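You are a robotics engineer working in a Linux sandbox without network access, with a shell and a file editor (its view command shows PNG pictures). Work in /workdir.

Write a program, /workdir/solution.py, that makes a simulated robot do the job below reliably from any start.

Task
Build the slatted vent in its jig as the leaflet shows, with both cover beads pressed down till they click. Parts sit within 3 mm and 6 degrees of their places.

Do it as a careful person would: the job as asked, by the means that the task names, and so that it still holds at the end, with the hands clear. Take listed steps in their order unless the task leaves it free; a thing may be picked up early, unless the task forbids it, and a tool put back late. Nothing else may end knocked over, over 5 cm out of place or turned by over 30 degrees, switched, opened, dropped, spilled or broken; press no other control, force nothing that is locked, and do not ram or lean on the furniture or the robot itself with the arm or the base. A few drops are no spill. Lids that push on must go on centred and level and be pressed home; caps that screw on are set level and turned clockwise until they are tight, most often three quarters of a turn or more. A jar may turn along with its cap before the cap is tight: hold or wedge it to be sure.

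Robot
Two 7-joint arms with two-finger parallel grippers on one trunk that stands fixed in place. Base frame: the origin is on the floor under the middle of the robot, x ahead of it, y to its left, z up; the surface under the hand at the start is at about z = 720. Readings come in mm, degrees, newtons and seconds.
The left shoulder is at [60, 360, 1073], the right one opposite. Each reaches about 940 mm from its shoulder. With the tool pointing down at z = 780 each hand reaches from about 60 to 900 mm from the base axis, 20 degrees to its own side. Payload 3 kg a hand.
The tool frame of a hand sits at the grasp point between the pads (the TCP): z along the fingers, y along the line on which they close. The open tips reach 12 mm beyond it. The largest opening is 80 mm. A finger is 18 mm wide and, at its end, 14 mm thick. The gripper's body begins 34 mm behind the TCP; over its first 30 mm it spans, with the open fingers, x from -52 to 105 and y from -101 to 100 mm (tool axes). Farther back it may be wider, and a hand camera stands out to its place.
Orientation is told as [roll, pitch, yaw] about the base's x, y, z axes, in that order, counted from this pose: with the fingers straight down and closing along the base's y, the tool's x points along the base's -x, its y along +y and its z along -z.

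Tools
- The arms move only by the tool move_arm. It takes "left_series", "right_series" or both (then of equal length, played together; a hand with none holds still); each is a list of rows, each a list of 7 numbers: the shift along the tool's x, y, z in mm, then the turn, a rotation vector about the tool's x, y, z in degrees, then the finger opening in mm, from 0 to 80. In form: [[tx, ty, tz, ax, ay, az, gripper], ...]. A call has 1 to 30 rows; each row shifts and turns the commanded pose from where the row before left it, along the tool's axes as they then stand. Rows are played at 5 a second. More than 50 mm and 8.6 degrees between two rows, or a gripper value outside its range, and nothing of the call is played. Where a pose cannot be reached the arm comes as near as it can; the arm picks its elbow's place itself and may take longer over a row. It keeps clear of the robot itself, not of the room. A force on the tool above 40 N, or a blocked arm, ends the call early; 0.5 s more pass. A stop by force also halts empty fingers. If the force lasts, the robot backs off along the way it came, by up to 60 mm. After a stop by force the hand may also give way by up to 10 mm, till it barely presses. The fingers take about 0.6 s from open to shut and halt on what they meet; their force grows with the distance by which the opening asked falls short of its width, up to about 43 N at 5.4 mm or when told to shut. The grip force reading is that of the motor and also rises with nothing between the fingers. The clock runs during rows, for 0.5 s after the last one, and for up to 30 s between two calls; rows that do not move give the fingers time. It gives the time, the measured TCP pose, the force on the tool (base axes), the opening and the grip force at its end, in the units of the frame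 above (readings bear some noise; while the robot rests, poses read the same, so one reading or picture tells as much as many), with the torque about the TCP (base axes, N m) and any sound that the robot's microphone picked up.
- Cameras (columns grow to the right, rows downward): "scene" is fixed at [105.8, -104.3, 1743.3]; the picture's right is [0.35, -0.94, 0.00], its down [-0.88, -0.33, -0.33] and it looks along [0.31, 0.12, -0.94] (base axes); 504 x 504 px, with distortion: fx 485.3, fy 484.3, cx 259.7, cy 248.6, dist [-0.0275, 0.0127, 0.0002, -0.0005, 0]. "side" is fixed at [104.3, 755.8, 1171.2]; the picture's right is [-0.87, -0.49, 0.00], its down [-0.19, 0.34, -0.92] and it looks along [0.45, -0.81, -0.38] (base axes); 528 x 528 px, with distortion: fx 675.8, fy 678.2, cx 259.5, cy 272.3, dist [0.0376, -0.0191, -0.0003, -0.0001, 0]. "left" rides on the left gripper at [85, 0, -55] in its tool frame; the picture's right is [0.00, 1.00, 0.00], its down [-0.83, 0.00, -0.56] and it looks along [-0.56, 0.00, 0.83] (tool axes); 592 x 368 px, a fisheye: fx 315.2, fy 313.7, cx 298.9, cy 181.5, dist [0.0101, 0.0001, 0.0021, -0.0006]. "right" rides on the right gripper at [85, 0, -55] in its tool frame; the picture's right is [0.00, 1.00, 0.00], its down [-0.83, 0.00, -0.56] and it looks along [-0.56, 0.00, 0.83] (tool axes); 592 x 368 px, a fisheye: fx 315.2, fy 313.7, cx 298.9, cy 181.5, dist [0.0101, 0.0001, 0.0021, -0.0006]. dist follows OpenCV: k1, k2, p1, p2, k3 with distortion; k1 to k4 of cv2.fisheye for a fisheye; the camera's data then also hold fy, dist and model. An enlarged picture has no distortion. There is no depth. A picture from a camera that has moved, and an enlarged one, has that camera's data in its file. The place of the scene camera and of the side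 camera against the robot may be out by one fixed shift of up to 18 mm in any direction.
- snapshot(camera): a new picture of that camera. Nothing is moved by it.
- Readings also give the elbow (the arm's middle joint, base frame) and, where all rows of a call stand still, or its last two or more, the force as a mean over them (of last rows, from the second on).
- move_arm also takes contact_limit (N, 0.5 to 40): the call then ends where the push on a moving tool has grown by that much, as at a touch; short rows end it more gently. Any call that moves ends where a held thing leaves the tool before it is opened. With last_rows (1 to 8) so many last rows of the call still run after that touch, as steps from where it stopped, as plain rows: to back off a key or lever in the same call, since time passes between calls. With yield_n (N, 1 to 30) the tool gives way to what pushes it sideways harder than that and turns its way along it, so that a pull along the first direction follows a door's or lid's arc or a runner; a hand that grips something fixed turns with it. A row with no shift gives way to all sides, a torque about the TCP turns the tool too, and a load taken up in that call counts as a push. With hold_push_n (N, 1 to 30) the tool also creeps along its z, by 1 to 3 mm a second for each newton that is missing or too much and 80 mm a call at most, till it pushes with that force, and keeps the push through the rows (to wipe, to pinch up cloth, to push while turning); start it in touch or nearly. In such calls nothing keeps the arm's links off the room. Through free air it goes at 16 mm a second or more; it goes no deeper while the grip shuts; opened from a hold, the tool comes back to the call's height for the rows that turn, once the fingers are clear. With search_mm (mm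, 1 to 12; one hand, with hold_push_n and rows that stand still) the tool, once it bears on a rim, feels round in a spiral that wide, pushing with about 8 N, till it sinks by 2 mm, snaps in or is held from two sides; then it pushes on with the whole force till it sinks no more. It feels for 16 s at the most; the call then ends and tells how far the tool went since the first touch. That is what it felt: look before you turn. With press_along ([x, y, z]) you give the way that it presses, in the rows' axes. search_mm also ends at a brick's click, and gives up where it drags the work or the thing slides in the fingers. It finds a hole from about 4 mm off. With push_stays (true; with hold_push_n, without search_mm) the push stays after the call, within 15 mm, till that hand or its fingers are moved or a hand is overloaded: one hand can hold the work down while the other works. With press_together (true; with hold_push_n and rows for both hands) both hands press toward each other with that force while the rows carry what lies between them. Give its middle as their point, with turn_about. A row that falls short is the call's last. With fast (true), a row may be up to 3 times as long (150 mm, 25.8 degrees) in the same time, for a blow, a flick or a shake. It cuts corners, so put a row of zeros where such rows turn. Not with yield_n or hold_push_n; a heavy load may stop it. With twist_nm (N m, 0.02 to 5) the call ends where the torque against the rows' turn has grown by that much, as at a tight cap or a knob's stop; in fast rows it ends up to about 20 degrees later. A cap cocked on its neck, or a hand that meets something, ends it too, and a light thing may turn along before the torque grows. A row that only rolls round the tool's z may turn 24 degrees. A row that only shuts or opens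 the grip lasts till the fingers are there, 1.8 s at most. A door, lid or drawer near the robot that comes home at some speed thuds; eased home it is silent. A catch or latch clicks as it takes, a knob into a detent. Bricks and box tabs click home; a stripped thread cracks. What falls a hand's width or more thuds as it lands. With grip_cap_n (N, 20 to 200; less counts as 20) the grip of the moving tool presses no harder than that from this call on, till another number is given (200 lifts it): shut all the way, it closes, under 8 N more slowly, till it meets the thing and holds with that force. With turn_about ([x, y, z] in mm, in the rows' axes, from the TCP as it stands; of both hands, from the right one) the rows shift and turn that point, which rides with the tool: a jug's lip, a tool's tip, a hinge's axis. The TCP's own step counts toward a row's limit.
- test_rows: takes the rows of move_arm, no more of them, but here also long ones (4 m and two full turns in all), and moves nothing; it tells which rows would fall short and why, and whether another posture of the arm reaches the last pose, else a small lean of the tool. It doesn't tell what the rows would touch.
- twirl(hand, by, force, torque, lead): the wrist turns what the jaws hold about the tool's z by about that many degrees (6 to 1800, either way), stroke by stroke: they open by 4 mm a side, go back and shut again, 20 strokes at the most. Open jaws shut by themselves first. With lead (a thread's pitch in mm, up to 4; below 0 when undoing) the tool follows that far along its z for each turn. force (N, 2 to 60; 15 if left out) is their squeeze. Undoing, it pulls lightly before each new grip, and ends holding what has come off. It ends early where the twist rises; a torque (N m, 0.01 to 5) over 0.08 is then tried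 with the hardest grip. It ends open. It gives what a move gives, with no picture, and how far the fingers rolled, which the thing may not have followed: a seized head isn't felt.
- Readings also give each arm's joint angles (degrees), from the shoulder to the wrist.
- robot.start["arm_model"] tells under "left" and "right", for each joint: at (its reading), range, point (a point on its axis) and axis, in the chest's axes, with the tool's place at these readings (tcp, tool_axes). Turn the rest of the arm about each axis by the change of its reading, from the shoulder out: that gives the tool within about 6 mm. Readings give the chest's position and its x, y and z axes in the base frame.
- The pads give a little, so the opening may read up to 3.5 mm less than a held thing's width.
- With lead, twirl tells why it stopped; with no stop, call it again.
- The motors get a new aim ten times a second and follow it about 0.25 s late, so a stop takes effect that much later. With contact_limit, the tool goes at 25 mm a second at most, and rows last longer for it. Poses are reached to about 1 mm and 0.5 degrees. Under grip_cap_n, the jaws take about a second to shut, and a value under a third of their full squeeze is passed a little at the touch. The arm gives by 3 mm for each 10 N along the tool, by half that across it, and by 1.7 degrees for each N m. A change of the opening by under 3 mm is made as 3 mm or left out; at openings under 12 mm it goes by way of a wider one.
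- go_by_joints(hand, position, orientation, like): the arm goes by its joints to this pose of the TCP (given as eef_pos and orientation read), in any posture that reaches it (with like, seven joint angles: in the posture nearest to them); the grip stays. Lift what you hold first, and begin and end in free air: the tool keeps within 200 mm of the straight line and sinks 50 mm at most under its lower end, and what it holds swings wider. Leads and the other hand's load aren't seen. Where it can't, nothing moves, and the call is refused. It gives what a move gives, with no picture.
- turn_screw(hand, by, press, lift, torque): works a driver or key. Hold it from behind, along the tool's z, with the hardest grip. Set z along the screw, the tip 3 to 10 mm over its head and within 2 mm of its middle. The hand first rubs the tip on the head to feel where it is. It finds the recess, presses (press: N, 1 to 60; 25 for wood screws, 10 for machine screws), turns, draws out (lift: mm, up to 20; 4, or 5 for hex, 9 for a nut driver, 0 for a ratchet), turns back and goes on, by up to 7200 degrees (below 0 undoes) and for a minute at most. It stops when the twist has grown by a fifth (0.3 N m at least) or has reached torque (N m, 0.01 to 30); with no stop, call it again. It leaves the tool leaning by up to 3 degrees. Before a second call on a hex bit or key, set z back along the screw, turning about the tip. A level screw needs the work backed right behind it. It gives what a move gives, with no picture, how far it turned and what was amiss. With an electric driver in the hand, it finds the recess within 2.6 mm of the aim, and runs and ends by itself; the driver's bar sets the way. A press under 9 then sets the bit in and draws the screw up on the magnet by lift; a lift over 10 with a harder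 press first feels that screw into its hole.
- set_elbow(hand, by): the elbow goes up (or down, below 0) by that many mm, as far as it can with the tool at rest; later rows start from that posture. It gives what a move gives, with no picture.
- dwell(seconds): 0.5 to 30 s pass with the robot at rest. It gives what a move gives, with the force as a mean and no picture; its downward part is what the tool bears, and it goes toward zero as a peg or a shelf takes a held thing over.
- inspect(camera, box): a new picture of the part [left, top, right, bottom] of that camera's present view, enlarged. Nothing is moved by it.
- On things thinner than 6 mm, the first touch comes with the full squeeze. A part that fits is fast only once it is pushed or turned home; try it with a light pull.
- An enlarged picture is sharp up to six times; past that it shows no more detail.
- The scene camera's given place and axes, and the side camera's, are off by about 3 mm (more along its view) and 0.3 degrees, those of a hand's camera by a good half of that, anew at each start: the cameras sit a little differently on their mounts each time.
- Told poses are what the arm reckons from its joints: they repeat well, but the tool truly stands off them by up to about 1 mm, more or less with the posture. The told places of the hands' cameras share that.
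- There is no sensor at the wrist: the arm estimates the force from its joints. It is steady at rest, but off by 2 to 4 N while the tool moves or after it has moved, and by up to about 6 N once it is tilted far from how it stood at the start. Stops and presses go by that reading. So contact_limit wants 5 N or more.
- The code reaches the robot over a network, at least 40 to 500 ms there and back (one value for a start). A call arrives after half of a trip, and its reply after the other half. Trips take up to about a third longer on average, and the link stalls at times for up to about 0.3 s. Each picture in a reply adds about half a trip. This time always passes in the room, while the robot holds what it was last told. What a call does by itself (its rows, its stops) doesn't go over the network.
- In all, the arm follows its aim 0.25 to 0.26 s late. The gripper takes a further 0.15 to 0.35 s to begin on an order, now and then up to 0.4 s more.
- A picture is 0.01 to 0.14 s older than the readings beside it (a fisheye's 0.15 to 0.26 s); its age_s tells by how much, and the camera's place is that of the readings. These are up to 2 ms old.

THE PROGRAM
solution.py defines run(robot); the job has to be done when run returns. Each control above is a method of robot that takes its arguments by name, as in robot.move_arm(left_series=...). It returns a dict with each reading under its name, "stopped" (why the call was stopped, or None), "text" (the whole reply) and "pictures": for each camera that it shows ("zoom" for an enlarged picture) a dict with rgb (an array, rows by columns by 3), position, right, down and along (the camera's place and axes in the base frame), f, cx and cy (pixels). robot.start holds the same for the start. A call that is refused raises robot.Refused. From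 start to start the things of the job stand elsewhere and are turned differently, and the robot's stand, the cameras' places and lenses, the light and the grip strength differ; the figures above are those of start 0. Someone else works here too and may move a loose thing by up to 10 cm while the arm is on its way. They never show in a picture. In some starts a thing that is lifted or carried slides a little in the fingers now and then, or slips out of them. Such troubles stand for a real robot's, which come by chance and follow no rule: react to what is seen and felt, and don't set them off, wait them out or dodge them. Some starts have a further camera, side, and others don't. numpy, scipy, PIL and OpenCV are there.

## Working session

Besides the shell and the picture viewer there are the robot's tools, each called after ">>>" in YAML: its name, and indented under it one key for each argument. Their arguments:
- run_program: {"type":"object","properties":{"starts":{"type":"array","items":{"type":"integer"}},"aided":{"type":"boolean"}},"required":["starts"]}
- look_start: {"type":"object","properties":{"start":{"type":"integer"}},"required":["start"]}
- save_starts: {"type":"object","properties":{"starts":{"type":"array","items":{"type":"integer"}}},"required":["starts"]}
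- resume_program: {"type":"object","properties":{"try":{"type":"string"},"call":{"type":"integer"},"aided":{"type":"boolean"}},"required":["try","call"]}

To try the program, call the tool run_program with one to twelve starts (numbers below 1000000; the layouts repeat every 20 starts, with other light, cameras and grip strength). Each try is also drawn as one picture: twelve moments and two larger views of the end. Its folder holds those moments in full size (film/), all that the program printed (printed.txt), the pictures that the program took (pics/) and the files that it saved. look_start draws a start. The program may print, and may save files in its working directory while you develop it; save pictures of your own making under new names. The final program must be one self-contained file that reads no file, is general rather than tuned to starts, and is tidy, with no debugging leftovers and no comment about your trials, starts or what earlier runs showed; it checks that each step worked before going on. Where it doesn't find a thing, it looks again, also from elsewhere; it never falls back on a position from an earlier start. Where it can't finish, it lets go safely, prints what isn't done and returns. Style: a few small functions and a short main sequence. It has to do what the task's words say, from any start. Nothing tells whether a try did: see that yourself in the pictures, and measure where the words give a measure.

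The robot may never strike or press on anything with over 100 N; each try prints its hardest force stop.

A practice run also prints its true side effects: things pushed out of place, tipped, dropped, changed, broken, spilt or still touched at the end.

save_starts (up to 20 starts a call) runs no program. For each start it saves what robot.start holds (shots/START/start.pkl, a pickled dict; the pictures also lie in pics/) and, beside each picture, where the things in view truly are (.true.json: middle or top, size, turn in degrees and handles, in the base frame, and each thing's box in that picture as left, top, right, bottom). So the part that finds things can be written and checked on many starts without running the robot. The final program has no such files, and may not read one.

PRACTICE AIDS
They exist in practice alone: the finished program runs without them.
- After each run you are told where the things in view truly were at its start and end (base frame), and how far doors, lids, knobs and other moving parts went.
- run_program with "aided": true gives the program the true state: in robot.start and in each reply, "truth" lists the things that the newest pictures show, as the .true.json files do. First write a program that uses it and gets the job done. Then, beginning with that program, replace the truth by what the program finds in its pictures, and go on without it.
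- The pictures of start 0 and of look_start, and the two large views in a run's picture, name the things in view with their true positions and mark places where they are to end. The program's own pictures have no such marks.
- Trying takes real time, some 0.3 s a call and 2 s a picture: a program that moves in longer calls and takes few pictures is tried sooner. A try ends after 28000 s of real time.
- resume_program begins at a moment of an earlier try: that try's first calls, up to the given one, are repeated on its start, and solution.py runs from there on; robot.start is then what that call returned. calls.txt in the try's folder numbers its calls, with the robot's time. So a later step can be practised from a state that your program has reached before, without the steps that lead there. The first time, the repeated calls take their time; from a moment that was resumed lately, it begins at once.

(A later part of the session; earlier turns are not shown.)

```bash
cd /workdir; ls; ls dev dev/src; wc -l dev/src/*.py; cat dev/build.sh
```

```text
__pycache__
dev
pics
runs
shots
solution.py
start0
dev:
aided.py
base.py
build.sh
data.py
drops.pkl
fall.py
fall2.py
final_v2.py
lib.py
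m1.py
m2.py
m3.py
m4.py
mont.py
plain.py
rect.py
scenes0.png
scenes1.png
show.py
src
src_v1
src_v2
t1.py
t10.py
t11.py
t12.py
t13.py
t2.py
t20.py
t21.out
t21.py
t22.out
t22.py
t23.py
t24.py
t25.py
t26.py
t27.py
t3.py
t4.py
t5.py
t6.py
t7.py
t8.py
t9.py
truth.py
v.png
v2.png
v3.png
v4.png
vis.py
x1.py
z_base.py
z_drop.py
zz.py

dev/src:
a_head.py
b_kit.py
c_see.py
d_arm.py
e_job.py
z_debug.py
   71 dev/src/a_head.py
   67 dev/src/b_kit.py
  144 dev/src/c_see.py
  112 dev/src/d_arm.py
  240 dev/src/e_job.py
   80 dev/src/z_debug.py
  714 total
#!/bin/bash
# build.sh debug|final
cd /workdir/dev/src
if [ "$1" = final ]; then cat [a-y]_*.py | grep -v '#DBG' | grep -v '#LOG' | sed -e :a -e '/^\n*$/{$d;N;ba' -e '}' > /workdir/solution.py; else cat [a-z]_*.py | grep -v '#DBG' > /workdir/solution.py; fi
python -m py_compile /workdir/solution.py && wc -l /workdir/solution.py
```

```bash
cd /workdir; cat dev/src/a_head.py dev/src/b_kit.py dev/src/c_see.py
```

```text
"""Builds the slatted vent: far stile, two rails, six slats and two cover beads.

Everything is found with the hand cameras, by laying the parts' edges over the picture.
Poses are 4 x 4 matrices in mm and degrees. A part's frame lies in the middle of its top
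face with x along it; the jig's frame lies midway between the stiles' top faces, with x
toward the far stile.
"""
from collections import namedtuple
from contextlib import suppress
from functools import cached_property
from itertools import product

import cv2
import numpy as np
from numpy.linalg import inv, norm
from scipy.spatial.transform import Rotation


# ---------------------------------------------------------------- geometry

def pose(at=(0, 0, 0), rpy=(0, 0, 0)):
    T = np.eye(4)
    T[:3, :3] = Rotation.from_euler("xyz", rpy, degrees=True).as_matrix()
    T[:3, 3] = at
    return T


def apply(T, points):
    return np.asarray(points, float) @ T[:3, :3].T + T[:3, 3]


def raised(T, by):
    return pose((0, 0, by)) @ T


def turn_of(T):
    return Rotation.from_matrix(T[:3, :3]).as_rotvec(degrees=True)


def yaw_of(T):
    return np.degrees(np.arctan2(T[1, 0], T[0, 0]))


def line(*corners, z=0.0, longest=4.0):
    """A run of edges through the corners, cut into short pieces."""
    corners = np.array([(*corner, z)[:3] for corner in corners], float)
    pieces = []
    for a, b in zip(corners, corners[1:]):
        cuts = np.linspace(a, b, int(np.ceil(norm(b - a) / longest)) + 1)
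        pieces += zip(cuts, cuts[1:])
    return np.array(pieces)


def oblong(x0, x1, y0, y1, z=0.0):
    return line((x0, y0), (x1, y0), (x1, y1), (x0, y1), (x0, y0), z=z)


def ring(x, y, radius, z=0.0):
    angles = np.arange(9) * np.pi / 4
    return line(*zip(x + radius * np.cos(angles), y + radius * np.sin(angles)), z=z)


def both(edges, mirror):
    return np.vstack([edges, edges * mirror])


def block(T, size):
    """The box that a part of this size fills at the pose T."""
    return T, np.multiply(size, (-0.5, -0.5, -1)), np.multiply(size, (0.5, 0.5, 0))


# ---------------------------------------------------------------- the kit and the hand

TABLE, BOARD, FRAME = 720, 17, 36          # the table's top; heights of the board and the frame
MOUTHS = np.arange(6) * 30 - 88.6          # where the slots open, along a stile
PINS = (-60, 60)
DOWN = pose(rpy=(0, 180, 0))
FAR, NEAR = pose((75, 0, 0), (0, 0, 90)), pose((-75, 0, 0), (0, 0, 90))


def stile_edges():
    socket = np.array([(5.6, 10), (7.9, -0.3), (-7.9, -0.3), (-5.6, 10)])
    mouth = np.array([(6.3, 10), (6.3, 3), (-6.3, 3.5), (-6.3, 10)])
    cuts = [socket + (108, 0), *(mouth + (x, 0) for x in MOUTHS[::-1]), socket - (108, 0)]
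    rim = line((-125, 10), (-125, -10), (125, -10), (125, 10), *np.vstack(cuts), (-125, 10))
    return np.vstack([rim, *(ring(x, 0, 2, 8) for x in PINS)])


def rail_edges():
    half = line((-64.5, -9.2), (64.5, -9.2), (64.5, -5.1), (75, -7.7), (75, 7.7), (64.5, 5.1), (64.5, 9.2))
    return both(half, (-1, -1, 1))


def slat_edges():
    end = np.vstack([line((71.5, -2.4), (71.5, 2.4), longest=1.7), line((71.5, -2), (71.5, 2), z=-35, longest=2)])
    return np.vstack([both(line((-71.5, 3), (71.5, 3)), (1, -1, 1)), both(end, (-1, 1, 1))])


def bead_edges():
    return np.vstack([oblong(-125, 125, -11.1, 11.1), *(ring(x, 0, 3.6) for x in PINS)])


def jig_edges():
    screws = [ring(x, y, 2.6, -23.7) for x, y in ((92, 42), (60, 132.3), (84, 132.3))]
    stops = both(np.vstack([oblong(52.4, 91.6, 126, 138.6, -24), *screws]), (1, -1, 1))
    fence, plate = oblong(85.6, 98.6, -70, 70, -24), oblong(-64, 64, -89.5, 89.5, -32)
    return np.vstack([apply(NEAR, NEAR_STILE), stops, fence, plate])


def pad_edges(opening):
    """The rims of the finger pads that the hand's camera sees, in the tool's frame."""
    rims = [((9, 9.1, -5.9), (9, 9.1, 6)), ((8, 8, -6.9), (-8, 8, -6.9)),
            ((9, 2.5, 8), (9, 8.1, 8)), ((-9, 2.5, -6.6), (-9, 7, -6.6))]
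    return both(np.vstack([line(*rim, longest=2.5) for rim in rims]) + (0, opening / 2, 0), (1, -1, 1))


def hand_blocks(tool, opening):
    finger = [(-0.5, 16, -8, 13), (8, 22, -16, -7), (11, 28, -36, -15)]
    boxes = [((-11, side * (opening / 2 + y0), z0), (11, side * (opening / 2 + y1), z1))
             for side in (-1, 1) for y0, y1, z0, z1 in finger]
    return [(tool, np.array(a), np.array(b)) for a, b in boxes + [((-30, -102, -100), (20, 102, -34))]]


# hold: the TCP over the top face. rests: heights over the table at which the part may stand.
# way: how it goes in, as shifts along and across it and the heights of its two ends. A stile
# and a slat go in with one end first, slide up to that end's stop, and are then laid level.
Part = namedtuple("Part", "name edges size hold rests way")
STILE = Part("far stile", stile_edges(), (250, 20, 36), -8, (BOARD, 0),
             [(-3, 2, 15, 28), (-3, 2, 6, 18), (2.5, -2, 6, 18), (2.5, -2, 1, 2), (0, -0.5, -1.5, -1.5)])
RAIL = Part("rail", rail_edges(), (150, 18, 35.5), 0, (BOARD, 0), [(0, 0, 38.5, 38.5), (0, 0, -1, -1)])
SLAT = Part("slat", slat_edges(), (143, 6, 35), 2, (BOARD, 0),
            [(-3, 0, 14, 23), (-3, 0, 5.5, 15), (1.8, 0, 5.5, 15), (1.8, 0, 2, 4), (0, 0, -1, -1)])
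BEAD = Part("cover bead", bead_edges(), (250, 22, 9), 4.5, (BOARD + 12, BOARD, 0), [(0, 0, 8.5, 8.5), (0, 0, -3, -3)])
NEAR_STILE = STILE.edges * (1, -1, 1)
STILES = np.vstack([apply(NEAR, NEAR_STILE), apply(FAR, STILE.edges)])
JIG = jig_edges()


# ---------------------------------------------------------------- seeing

def sample(image, uv):
    return cv2.remap(image, uv.astype(np.float32), None, cv2.INTER_LINEAR, borderMode=cv2.BORDER_REPLICATE)


def sides_of(edges):
    """Sorts pieces of edge into a model's two long sides (0, 1) and its two ends (2, 3)."""
    run, middle = np.abs(edges[:, 1] - edges[:, 0]), edges.mean(1) - edges.mean((0, 1))
    return np.where(run[:, 0] > 5 * norm(run[:, 1:], axis=1), middle[:, 1] > 0, 2 + (middle[:, 0] > 0))


def ways_of(edges):
    run = edges[..., 1, :] - edges[..., 0, :]
    return np.rint(np.arctan2(run[..., 1], run[..., 0]) * 16 / np.pi).astype(int) % 16


def edge_maps(tones, seen=1):
    """How much edge there is at each point of a picture, in each of 16 directions."""
    gy, gx = np.gradient(tones, axis=(0, 1))
    a, b = (gx * gx - gy * gy).sum(2), (2 * gx * gy).sum(2)
    power, near = np.hypot(a, b), np.ones((3, 3))
    scale = seen / (0.3 * (cv2.dilate(power, near) + 0.02 ** 2))
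    return [cv2.dilate((np.maximum(-a * np.cos(turn) - b * np.sin(turn) - 0.7 * power, 0) * scale).astype(np.float32), near)
            for turn in np.arange(16) * np.pi / 8]


def fit(views, edges, T, slack, size=None, blurs=(2.0, 1.0, 0.5, 0.25)):
    """Draws a model from the pose T onto the pictures' edges; gives the pose and how well it fits.

    slack tells how far each of the six coordinates may be out. With size, the model hides itself.
    """
    slack, shift = np.array(slack, float), np.zeros(6)
    placed = lambda s: T @ pose(s[:3], s[3:])
    for blur in blurs:
        middles = apply(placed(shift), edges.mean(1))
        shown = [(view, view.sees(middles, [block(placed(shift), size)] if size else [])) for view in views]
        if min(seen.sum() for _, seen in shown) < 12:
            return T, 0.0
        drawn = lambda s: [view.project(apply(placed(s), edges[seen])) for view, seen in shown]
        scale = np.hstack([view.f / norm(middles[seen] - view.eye[:3, 3], axis=1) for view, seen in shown])
        ends, spread = drawn(shift), np.maximum(blur * scale, 0.8)[:, None]
        found = [view.edges_near(run, min(np.ceil(3 * spread.max()) + 2, 60)) for view, run in zip(views, ends)]
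        normal, where, strength = map(np.vstack, zip(*found))
        moved = lambda s: ((np.vstack(drawn(s)) - np.vstack(ends)).mean(1) * normal).sum(1)
        J = np.stack([moved(shift + 0.01 * axis) / 0.01 for axis in np.eye(6)], 1) / spread
        for _ in range(6):
            miss = (where - moved(shift)[:, None]) / spread
            match = strength * np.exp(-miss ** 2 / 2)
            share = match / (match.sum(1, keepdims=True) + 0.15)
            shift += np.linalg.solve(J.T * share.sum(1) @ J + np.diag(slack ** -2),
                                     J.T @ (share * miss).sum(1) - shift / slack ** 2)
    sides, support = np.hstack([sides_of(edges)[seen] for _, seen in shown]), match.max(1)
    if DEBUG is not None: DEBUG.update(ends=np.vstack(ends), sup=support, side=sides, view=np.hstack([[i] * seen.sum() for i, (_, seen) in enumerate(shown)]))  #DBG
    per_side = [(support[sides == side].sum() + 0.6) / ((sides == side).sum() + 1) for side in range(4)]
    return placed(shift), np.prod(per_side) ** 0.25


def best_of(fits):
    return max(fits, key=lambda fit: fit[1])


class View:
    """A picture, the pose of its camera, and the boxes that hide things in it."""

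    def __init__(self, picture, eye, blocks):
        self.tones = cv2.GaussianBlur(np.log(picture["rgb"].astype(np.float32) + 25), (0, 0), 0.8)
        self.f, self.centre = picture["f"], np.array([picture["cx"], picture["cy"]])
        self.eye, self.blocks = eye, blocks

    def project(self, points):
        local = apply(inv(self.eye), points)
        return local[..., :2] / np.maximum(local[..., 2:], 1.0) * self.f + self.centre

    def sees(self, points, blocks=()):
        uv = self.project(points)
        seen = ((uv > 4) & (uv < np.array(self.tones.shape[1::-1]) - 5)).all(-1)
        for T, corner, opposite in [*self.blocks, *blocks]:
            eye = apply(inv(T), self.eye[:3, 3])
            ray = apply(inv(T), points) - eye + 1e-9
            a, b = (corner - eye) / ray, (opposite - eye) / ray
            seen &= np.minimum(a, b).max(-1) > np.minimum(np.maximum(a, b).min(-1), 0.995)
        return seen

    def edges_near(self, ends, reach):
        """For each piece: its normal in the picture, and place and strength of the edges beside it."""
        along = ends[:, 1] - ends[:, 0]
        normal = along[:, ::-1] * (1, -1) / (norm(along, axis=1, keepdims=True) + 1e-9)
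        offsets = np.arange(-reach, reach + 0.1, 0.5)
        spots = ends[:, None, 0] + along[:, None] * np.linspace(0.1, 0.9, 7)[:, None]
        uv = spots[:, :, None] + normal[:, None, None] * offsets[:, None]
        profile = sample(self.tones, uv.reshape(-1, len(offsets), 2)).reshape(len(ends), 7, -1, 3).mean(1)
        slope = norm(profile[:, 3:] - profile[:, :-3], axis=2) / 1.5
        before, here, after = slope[:, :-2], slope[:, 1:-1], slope[:, 2:]
        peak = (here > before) & (here >= after)
        where = offsets[1:-4] + 0.75 + 0.25 * (before - after) / np.minimum(before - 2 * here + after, -1e-9)
        return normal, np.where(peak, where, 0), peak * here ** 2 / (here ** 2 + 0.02 ** 2)

    def fit(self, *model, **options):
        return fit([self], *model, **options)

    @cached_property
    def maps(self):
        return np.array([cv2.GaussianBlur(cv2.dilate(m, np.ones((2, 2))), (0, 0), 0.8) for m in edge_maps(self.tones)])

    def backing(self, edges):
        """How well the picture bears out each piece of edge, from 0 to 1."""
        ends = self.project(edges)
        u, v = np.moveaxis(np.rint(ends.mean(-2)).astype(int), -1, 0)
        _, rows, columns = self.maps.shape
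        return self.maps[ways_of(ends), v.clip(0, rows - 1), u.clip(0, columns - 1)]

    def segments(self):
        """The straight edges in the picture, as the rays to their two ends, each one unit of height long."""
        grey = cv2.normalize(self.tones.mean(2), None, 0, 255, cv2.NORM_MINMAX, cv2.CV_8U)
        ends = (cv2.createLineSegmentDetector().detect(grey)[0].reshape(-1, 2, 2) - self.centre) / self.f
        rays = np.dstack([ends, np.ones(ends.shape[:2])]) @ self.eye[:3, :3].T
        return rays / rays[..., 2:]

    def search(self, edges, middle, radius, yaws, count=8):
        """The likeliest level poses of a model's top outline within radius of a point, at its height."""
        top = edges[(edges[..., 2] == 0).all(1)]
        sides, margin, span = sides_of(top), int(norm(top, axis=2).max()) + 1, 2 * radius + 1
        steps = np.arange(-radius - margin, radius + margin + 1.0)
        plane = np.dstack([*np.meshgrid(steps, steps), np.zeros((len(steps),) * 2)]) + middle
        seen = cv2.resize(self.sees(plane[::4, ::4]).astype(np.float32), plane.shape[:2])
        maps = edge_maps(cv2.GaussianBlur(sample(self.tones, self.project(plane)), (0, 0), 0.6), seen)
        best, best_yaw = np.zeros((2, radius + 1, radius + 1))
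        for yaw in yaws:
            turned = apply(pose(rpy=(0, 0, yaw)), top)
            spots = np.rint(turned.mean(1)).astype(int) + margin
            sums = np.zeros((4, *best.shape), np.float32)
            for side, way, (x, y, _) in zip(sides, ways_of(turned), spots):
                sums[side] += maps[way][y:y + span:2, x:x + span:2]
            score = (sums / np.bincount(sides)[:, None, None] + [[[0]], [[0]], [[0.4]], [[0.4]]]).prod(0)
            best_yaw[score > best], best = yaw, np.maximum(best, score)
        found = []
        for _ in range(count):
            y, x = np.unravel_index(best.argmax(), best.shape)
            found.append(pose(middle + (2 * x - radius, 2 * y - radius, 0), (0, 0, best_yaw[y, x])))
            cv2.circle(best, (int(x), int(y)), 3, 0, -1)
        return found
```

```bash
cd /workdir; cat dev/src/d_arm.py dev/src/z_debug.py
```

```text
# ---------------------------------------------------------------- moving

class Trouble(Exception):
    """A step has not gone as it should."""


def rows_between(a, b, step):
    move = inv(a) @ b
    shift, turn = move[:3, 3], turn_of(move)
    count = int(np.ceil(max(norm(shift) / step, norm(turn) / 8, 1)))
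    return [[*Rotation.from_rotvec(-turn * i / count, degrees=True).apply(shift / count), *turn / count]
            for i in range(count)]


class Arm:
    def __init__(self, robot, hand):
        self.robot, self.hand, self.side = robot, hand, 1 if hand == "left" else -1
        self.opening, self.clicks, self.calibrated, self.partner = 80, 0, False, None
        self.read(robot.start)
        eye, picture = np.eye(4), robot.start["pictures"][hand]
        eye[:3] = np.transpose([picture[key] for key in ("right", "down", "along", "position")])
        self.mount = inv(self.tool) @ eye

    def read(self, reply):
        self.tool = pose(reply[self.hand + "_eef_pos"], reply[self.hand + "_orientation"]) @ DOWN
        self.width = reply[self.hand + "_gripper_width"]
        self.clicks += any(word in str(reply.get("heard")) for word in ("snap", "click"))

    def go(self, *goals, opening=None, step=40, rest=0, **limits):
        """Moves the tool through the goals; tells whether a touch ended the move."""
        self.opening = self.opening if opening is None else opening
        rows = [row for a, b in zip((self.tool, *goals), goals) for row in rows_between(a, b, step)]
        rows = [[float(value) for value in (*row, self.opening)] for row in rows + [[0] * 6] * rest]
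        for first in range(0, len(rows), 30):
            reply = self.robot.move_arm(**{self.hand + "_series": rows[first:first + 30]}, **limits)
            self.read(reply)
            if reply["stopped"] and (not limits or "left the tool" in reply["stopped"]):
                raise Trouble(f"{self.hand} arm stopped: {reply['stopped']}")
            if reply["stopped"]:
                return True
        return False

    def bearing(self, T):
        """Distance of a tool pose from the shoulder, and its yaw counted from the wrist's middle."""
        x, y = T[0, 3] - 60, T[1, 3] - 360 * self.side
        twist = yaw_of(T @ DOWN) - np.degrees(np.arctan2(y, x)) + 45 * self.side
        return np.hypot(x, y), (twist + 180) % 360 - 180

    def strain(self, T):
        """How much of the arm's reach or of its wrist's travel a tool pose takes up."""
        reach, twist = self.bearing(T)
        return max(reach / 790, 295 / reach, abs(twist) / 164)

    def travel(self, goal, over, **options):
        """Goes up to a height, across, and down to the goal, turning the way that the wrist allows."""
        start, end = (raised(T, max(0, over - T[2, 3])) for T in (self.tool, goal))
        turn = (yaw_of(end @ DOWN) - yaw_of(start @ DOWN) + 180) % 360 - 180
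        turn += 360 * round((self.bearing(end)[1] - self.bearing(start)[1] - turn) / 360)
        midway = pose((start[:3, 3] + end[:3, 3]) / 2, (0, 0, yaw_of(start @ DOWN) + turn / 2)) @ DOWN
        self.go(start, midway, end, goal, rest=2, **options)

    def settle(self, goal, within=0.5):
        """Creeps up on a pose until the ends of what the hand holds stand where they should."""
        ends = [(-70, 0, 30), (70, 0, 30)]
        for share in (1, 0.6, 0.6, 0.6, 0.6):
            move = inv(self.tool) @ goal
            self.go(self.tool @ pose(move[:3, 3] * share, turn_of(move) * share))
            miss = norm((apply(inv(goal) @ self.tool, ends) - ends)[:, :2], axis=1).max()
            if miss < within:
                break
        if miss > 3:
            raise Trouble(f"{self.hand} arm falls {miss:.0f} mm short")

    def swing(self, goal):
        """Takes the empty hand to a pose high over the bench, and unwinds the arm on the way."""
        self.go(raised(self.tool, max(0, TABLE + 200 - self.tool[2, 3])))
        angles = Rotation.from_matrix((goal @ DOWN)[:3, :3]).as_euler("xyz", degrees=True)
        try:
            self.read(self.robot.go_by_joints(hand=self.hand, position=goal[:3, 3].tolist(),
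                                              orientation=angles.tolist(), like=[0, 0, 0, 130, 0, 50, 0]))
        except self.robot.Refused:
            self.travel(goal, 0)

    def park(self):
        spot = pose((430, 570 * self.side, TABLE + 290)) @ DOWN
        if norm(self.tool[:3, 3] - spot[:3, 3]) > 20:
            self.swing(spot)

    def approach(self, goal, opening):
        """Brings the empty hand down to a pose, with the other arm out of the way."""
        self.partner.park()
        self.swing(raised(goal, max(0, TABLE + 200 - goal[2, 3])))
        self.go(goal, opening=opening, rest=3)

    def look(self, blocks=()):
        picture = self.robot.inspect(camera=self.hand, box=[112, 0, 480, 368])["pictures"]["zoom"]
        return View(picture, self.tool @ self.mount, [*hand_blocks(self.tool, self.width), *blocks])

    def calibrate(self):
        """Learns how the camera sits on the hand from where it sees the finger pads."""
        for opening in (80, 55, 30):
            self.go(opening=opening, rest=4)
            view = self.look()
            view.blocks = []
            seen, quality = best_of(view.fit(pad_edges(self.width), self.tool @ pose(shift), (3, 3, 3, 0.17, 0.17, 0.17))
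                                    for shift in product(range(-6, 7, 3), range(-6, 7, 2), range(-6, 7, 3)))
            if quality > 0.78:
                self.mount, self.calibrated = inv(seen) @ view.eye, True
                return
        raise Trouble(f"the {self.hand} camera does not show the fingers")




# ======== DEBUG HARNESS
import pickle, sys, traceback, time
np.set_printoptions(precision=2, suppress=True, linewidth=220)
DEBUG = None
_LOG = open('log.txt', 'a'); _N = [0]; _S = dict(time=0, truth=None, view=None)
def log(*a): print('%5.1f' % _S['time'], *a, file=_LOG, flush=True)
def _vec(T): return np.r_[T[:3, 3], turn_of(T)]
def _p(T): return np.r_[T[:3, 3], Rotation.from_matrix(T[:3, :3]).as_euler('xyz', degrees=True)]
class _Robot:
    def __init__(s, r): s.r = r; s.start = r.start; s.Refused = r.Refused; s.n = 0
    def __getattr__(s, name):
        def call(**kw):
            try: r = getattr(s.r, name)(**kw); s.n += 1
            except s.r.Refused as e: log('   REFUSED', name, str(e)[:150]); raise
            _S['time'] = r.get('time', _S['time'])
            if name == 'inspect': _S['truth'] = r.get('truth'); _S['pic'] = r['pictures']['zoom']
            if r.get('stopped') or r.get('heard'):
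                h = 'left' if 'left_series' in kw else 'right'
                log('   call', s.n, 'stop:', str(r.get('stopped'))[:70], 'heard:', r.get('heard'), r.get(h + '_eef_pos'), r.get(h + '_ft_force'))
            _S['n'] = s.n
            if 'time' in r: _S['r'] = r
            for k in r:
                if 'out of reach' in k: log('   REACH', k[:10], r[k])
            return r
        return call
_look = Arm.look
def _dlook(self, blocks=()):
    before = self.tool; v = _look(self, blocks); _N[0] += 1
    who = sys._getframe(1).f_code.co_name; p = dict(_S['pic']); p['rgb'] = cv2.imencode('.png', p['rgb'][:, :, ::-1])[1]
    pickle.dump(dict(pics=[p], eye=v.eye, blocks=v.blocks, tool=self.tool, w=self.width, hand=self.hand, truth=_S['truth'], jig=_S['bench'].jig, built=[(T, q.name) for T, q in _S['bench'].built]), open(f'v{_N[0]:03d}_{who}.pkl', 'wb'))
    log(f'LOOK v{_N[0]:03d} call', _S['n'], who, self.hand[0], 'w', self.width, _p(self.tool @ DOWN).round(1), np.round(_S['r'][self.hand + '_joint angles']).astype(int))
    _S['view'] = v; v.fits = []
    return v
Arm.look = _dlook
_fit = View.fit
def _dfit(self, edges, T, slack, size=None, *a, **k):
    R, q = _fit(self, edges, T, slack, size, *a, **k); f = sys._getframe(1)
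    who = f.f_code.co_name
    if who.startswith('<') or who in ('calibrate', 'sightings', 'sight_grip'): self.fits.append((R, q))
    else: log('   fit', who, '%.2f' % q, 'shift', _vec(inv(T) @ R), _truth(R, size))
    return R, q
View.fit = _dfit
_best = best_of
def best_of(fits):
    fits = list(fits); R, q = _best(fits); f = sys._getframe(1); part = f.f_locals.get('part'); T = f.f_locals.get('T')
    log('   best', f.f_code.co_name, '%.2f' % q, _vec(inv(T) @ R) if T is not None else _p(R), _truth(R, part.size if part else None))
    return R, q
def _truth(R, size):
    if not size or not _S['truth']: return ''
    c = apply(R, (0, 0, -size[2] / 2 + 4 * (size[2] == 36))); ts = [t for t in _S['truth'] if 'tilt' in t]
    if not ts: return ''
    t = min(ts, key=lambda t: norm(np.array(t['centre']) - c))
    return '| %s est-true %s tilt %s' % (t['name'].split()[-1], np.round(c - t['centre'], 1), t['tilt'])
_sight = Bench.sightings
def _dsight(self, part, near, *a, **k):
    for T in _sight(self, part, near, *a, **k):
        v = _S['view']; qs = sorted([q for _, q in v.fits], reverse=True)
        log('   SIGHT', part.name, _p(inv(self.jig) @ T), 'q', [round(float(q), 2) for R, q in v.fits if R is T], np.array(qs[:10]), _truth(T, part.size)); yield T
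Bench.sightings = _dsight
_go = Arm.go
def _dgo(self, *goals, **k):
    r = _go(self, *goals, **k)
    if 'contact_limit' in k: log('   guarded', sys._getframe(1).f_code.co_name, 'left', _vec(inv(goals[-1]) @ self.tool), r)
    return r
Arm.go = _dgo
_print = print
def print(*a, **k):
    if 'file' not in k: log('PRINT', *a)
    _print(*a, **k)
_init = Bench.__init__
def _dinit(self, robot): _S['bench'] = self; _S['r'] = robot.start; _init(self, robot)
Bench.__init__ = _dinit
_run = run
def run(robot):
    t = time.time()
    try: _run(_Robot(robot))
    except Exception: log(traceback.format_exc()); raise
    _print('calls', _S['n'], 'pics', _N[0], 'sim %.0f' % _S['time'], 'real %.0f' % (time.time() - t))
```

```bash
cd /workdir; cat dev/src/e_job.py
```

```text
# ---------------------------------------------------------------- the job

Step = namedtuple("Step", "part seat entry supply")    # all three places in the jig's frame


def leaflet():
    """The steps in their order. A part is let go at entry; a slat slides home from there."""
    yield Step(STILE, FAR, FAR, (180, 40))
    for y in (-108, 108):
        yield Step(RAIL, pose((0, y, -0.5)), pose((0, y, -0.5)), (40, -260))
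    for y in (*MOUTHS[2::-1], *MOUTHS[:2:-1]):
        seat = pose((0, y + 13.6, -16.4), (40, 0, 0)) @ pose((0, 0, 17.5))
        yield Step(SLAT, seat, pose((0, y + 0.5, 0), (30, 0, 0)) @ pose((0, 0, 26)), (50, 235))
    for stile in (FAR, NEAR):
        yield Step(BEAD, raised(stile, 9), raised(stile, 11), (40, -280))


def way_in(part):
    """The poses through which a part goes to its entry pose, counted from that."""
    length, _, height = part.size
    return [pose((x, y, (front + back) / 2 - height), (0, np.degrees((back - front) / length), 0)) @ pose((0, 0, height))
            for x, y, front, back in part.way]


class Bench:
    def __init__(self, robot):
        self.arms = left, right = Arm(robot, "left"), Arm(robot, "right")
        left.partner, right.partner = right, left
        self.jig, self.built, self.taken = None, [(NEAR, STILE)], None

    def blocks(self):
        return [block(self.jig @ seat, part.size) for seat, part in self.built]

    def survey(self, spot, over, blocks=()):
        """A view from above of the bench round a spot."""
        lean = np.clip((480 - spot[0]) / 6, 0, 28)
        goal = pose((*spot[:2], TABLE + BOARD + FRAME), (0, lean, 0)) @ pose((-0.3 * over, 0, over)) @ DOWN
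        arm = min(self.arms, key=lambda arm: arm.bearing(goal)[0])
        arm.approach(goal, 80)
        if not arm.calibrated:
            arm.calibrate()
        return arm.look(blocks)

    def find_jig(self):
        for spot in ((480, 50), (380, 250), (380, -200), (680, 250), (680, -200), (700, 0), (300, 0)):
            view = self.survey(spot, 300)
            stiles = view.search(NEAR_STILE, np.array([*spot, TABLE + BOARD + FRAME]), 240, range(0, 360, 2))
            jig, quality = best_of(view.fit(JIG, T @ inv(NEAR), (3, 3, 5, 0.2, 0.2, 2)) for T in stiles)
            if quality > 0.5:
                jig, quality = self.survey(jig[:2, 3], 140).fit(JIG, jig, (3, 3, 3, 0.1, 0.1, 1))
            if quality > 0.6:
                self.jig = pose(jig[:3, 3], (0, 0, yaw_of(jig)))
                return
        raise Trouble("the jig is not to be seen")

    def is_built_in(self, T):
        return any((np.abs(apply(inv(self.jig @ seat), T[:3, 3])) < (part.size[0] / 2, 14, 40)).all()
                   for seat, part in self.built)

    def sightings(self, part, near):
        """Poses at which a loose part seems to stand, from ever farther viewpoints round a place."""
        grid = [apply(self.jig, (x, y, 0)) for x in (-50, 150) for y in range(-420, 421, 210)]
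        for spot in [near, *sorted(grid, key=lambda spot: norm(spot - near))]:
            view, fits = self.survey(spot, 250, self.blocks()), []
            for rest in part.rests:
                level = self.jig[2, 3] - FRAME - BOARD + rest + part.size[2]
                yaws = range(0, 360 if part is STILE else 180, 2)
                fits += [view.fit(part.edges, T, (3, 3, 0.2, 0.1, 0.1, 2), part.size)
                         for T in view.search(part.edges, np.array([*spot[:2], level]), 200, yaws)]
            shown = []
            for T, quality in sorted(fits, key=lambda fit: -fit[1]):
                if quality > 0.6 and not self.is_built_in(T) and all(norm(T[:2, 3] - p) > 12 for p in shown):
                    shown.append(T[:2, 3])
                    yield T

    def choose_grip(self, step, T):
        """The arm that takes a part at T to its seat most easily, the part's pose as it faces that arm, and the grip."""
        options = []
        for arm, turn in product(self.arms, (0,) if step.part is STILE else (0, 180)):
            backward = arm.side > 0 and abs(yaw_of(step.seat)) > 45
            grip = pose((0, 0, step.part.hold), (0, 0, 180 * backward)) @ DOWN
            facing = T @ pose(rpy=(0, 0, turn))
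            strains = sorted([arm.strain(facing @ grip), arm.strain(self.jig @ step.seat @ grip)], reverse=True)
            options.append(((strains[0] + 0.1 * strains[1], abs(arm.bearing(facing @ grip)[1])), arm, facing, grip))
        return min(options, key=lambda option: option[0])[1:]

    def look_closely(self, arm, part, T, grip):
        """Hovers over a sighting; gives the part's pose if it is there."""
        arm.approach(raised(T @ grip, 70), max(part.size[1] + 7, 16))
        if not arm.calibrated:
            arm.calibrate()
            arm.go(opening=max(part.size[1] + 7, 16), rest=4)
        view = arm.look(self.blocks())
        starts = [T, *view.search(part.edges, T[:3, 3], 16, yaw_of(T) + np.arange(-8, 9, 2), 3)]
        T, quality = best_of(view.fit(part.edges, start, (3, 3, 0.7, 0.05, 0.05, 2), part.size) for start in starts)
        return pose(T[:3, 3], (0, 0, yaw_of(T))) if quality > 0.6 else None

    def pick(self, step, near):
        """Finds a loose part and lifts it; gives the arm and the tool's pose on the part."""
        part = step.part
        for sighting in self.sightings(part, near):
            arm, T, grip = self.choose_grip(step, sighting)
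            T = self.look_closely(arm, part, T, grip)
            if T is not None:
                break
        else:
            raise Trouble(f"no {part.name} is to be seen")
        self.last_seen = T[:3, 3]
        arm.go(raised(T @ grip, 22 - part.hold))
        arm.settle(raised(T @ grip, 16 - part.hold), 0.8)
        if arm.go(T @ grip, step=8, contact_limit=10):
            raise Trouble(f"the fingers do not get down beside the {part.name}")
        arm.go(opening=0, rest=3)
        self.taken = arm, arm.tool
        view = arm.look()
        T, quality = best_of(view.fit(part.edges, T @ pose((x, 0, z)), (1.5, 1.5, 1, 0.02, 0.08, 1), part.size)
                             for x, z in product((0, -2, 2, -4, 4), (0, -2, 2)))
        if quality < 0.4 or abs(arm.width - part.size[1]) > 4:
            raise Trouble(f"the {part.name} is not in the fingers")
        grip = inv(T) @ arm.tool
        arm.go(raised(arm.tool, 45), step=15)
        return arm, grip

    def sight_grip(self, arm, view, part, grip, pitches=()):
        """Where the tool holds the part now: it may have slid in the fingers, or turned where it caught."""
        T = arm.tool @ inv(grip)
        same, quality = view.fit(part.edges, T, (0.3, 0.5, 0.3, 0.02, 0.1, 0.5), part.size, (0.5, 0.25))
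        slid, slid_quality = best_of(view.fit(part.edges, raised(T, z), (0.3, 0.5, 1.5, 0.02, 0.1, 0.5), part.size)
                                     for z in (0, -3, -6))
        turned = [view.fit(part.edges, T @ pose((0, 0, z), (0, pitch, 0)), (0.1, 0.5, 2, 0.02, 2, 0.5), part.size)
                  for z, pitch in product((3, 0, -3), pitches)]
        T, _ = best_of([(same, quality + 0.13), (slid, slid_quality + 0.08), *turned])
        return inv(T) @ arm.tool

    def sight_jig(self, view):
        """The jig as this view shows it, which takes the arm's own small errors into account."""
        jig, quality = view.fit(STILES, self.jig, (1.5, 1.5, 0.5, 0.05, 0.05, 0.1))
        return jig if len(self.built) > 1 and quality > 0.45 else self.jig

    def insert(self, arm, step, grip):
        """Sets the held part into its place, trying a little to each side where it catches."""
        part, way = step.part, way_in(step.part)
        aside = pose((-35 * np.sign(step.entry[0, 3]) if part is BEAD else 0, 0, 0))
        over = self.jig[2, 3] + 25 + part.size[2] + part.hold
        arm.travel(self.jig @ aside @ step.entry @ raised(way[0], 4) @ grip, over)
        view = arm.look(self.blocks())
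        grip = self.sight_grip(arm, view, part, grip)
        view.blocks.append(block(arm.tool @ inv(grip), part.size))
        entry = self.sight_jig(view) @ step.entry
        for x, y in NUDGES:
            first, *between, last = (entry @ pose((x, y, 0)) @ T @ grip for T in way)
            arm.settle(first)
            if not (between and arm.go(*between, step=2.5, contact_limit=25)):
                arm.go(last, step=2.5, contact_limit=8)
            grip = self.sight_grip(arm, arm.look(self.blocks()), part, grip, (-3, 3, -6, 6))
            ends = apply(inv(entry) @ arm.tool @ inv(grip), [(-part.size[0] / 2, 0, 0), (part.size[0] / 2, 0, 0)])
            if DEBUG is None: log('   ENDS', part.name, ends[:, 2], ends.mean(0)[:2], ends[:, 1])  #LOG
            if ends[:, 2].max() < 2.5:
                return self.let_go(arm)
            arm.go(entry @ way[0] @ grip, step=10)
        raise Trouble(f"the {part.name} does not go in")

    def let_go(self, arm):
        self.taken = None
        arm.go(opening=min(max(arm.width + 13, 20), 80), rest=3)
        arm.go(arm.tool @ pose((0, 0, -22)), step=15)

    def over(self, arm, seat, x, height):
        """The tool upright over a place along a seat."""
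        yaw = yaw_of(self.jig) - 90 * arm.side * (abs(yaw_of(seat)) > 45)
        return pose(apply(self.jig @ seat, (x, 0, 0)) + (0, 0, height), (0, 0, yaw)) @ DOWN

    def press(self, arm, seat, force):
        """Pushes a bead onto its two pins with the shut fingertips."""
        for x in PINS:
            arm.travel(self.over(arm, seat, x, 30), self.jig[2, 3] + 42, opening=0)
            arm.go(self.over(arm, seat, x, -2), step=2, contact_limit=force)
            arm.go(self.over(arm, seat, x, 30))

    def is_seated(self, arm, step):
        part, seat = step.part, step.seat
        arm.travel(self.over(arm, seat, 0, 55), 0, opening=60)
        view = arm.look([*self.blocks(), block(self.jig @ seat, part.size)])
        place = self.sight_jig(view) @ seat
        view.blocks.pop()
        T, quality = view.fit(part.edges, place, (1, 0.03 if part is SLAT else 1, 2, 0.02, 0.1, 0.5), part.size)
        off = inv(place) @ T
        return quality > 0.45 and norm(off[:3, 3]) < 3.5 and norm(turn_of(off)) < 3

    def fit_part(self, step):
        arm, grip = self.pick(step, self.last_seen)
        clicks = arm.clicks
        self.insert(arm, step, grip)
        for force in (28, 36) if step.part is BEAD else ():
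            self.press(arm, step.seat, force)
            if arm.clicks > clicks:
                break
        if not self.is_seated(arm, step):
            raise Trouble(f"the {step.part.name} does not sit in its place")

    def recover(self):
        """Puts back what a hand still holds, and draws the hands away."""
        if self.taken:
            arm, origin = self.taken
            if arm.width > 3 and norm(arm.tool[:3, 3] - origin[:3, 3]) > 3:
                arm.travel(raised(origin, 20), self.jig[2, 3] + 65)
                arm.go(origin, step=4, contact_limit=7)
            self.let_go(arm)

    def do(self, step):
        self.last_seen = apply(self.jig, (*step.supply, 0))
        for _ in range(6):
            try:
                self.fit_part(step)
                self.built.append((step.seat, step.part))
                return
            except Trouble as trouble:
                print(trouble)
                self.recover()
                if "sit in" in str(trouble): raise  #LOG
        raise Trouble(f"a {step.part.name} could not be fitted")


NUDGES = [(0, 0), (0, 0.8), (0, -0.8), (1.2, 0), (-1.2, 0), (2.4, 0), (-2.4, 0)]


def run(robot):
    bench = Bench(robot)
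    try:
        bench.find_jig()
        for step in leaflet():
            bench.do(step)
        print("The vent is built.")
    except (Trouble, robot.Refused) as trouble:
        print("Not done:", trouble)
    for arm in bench.arms:
        with suppress(Trouble, robot.Refused):
            arm.park()
```

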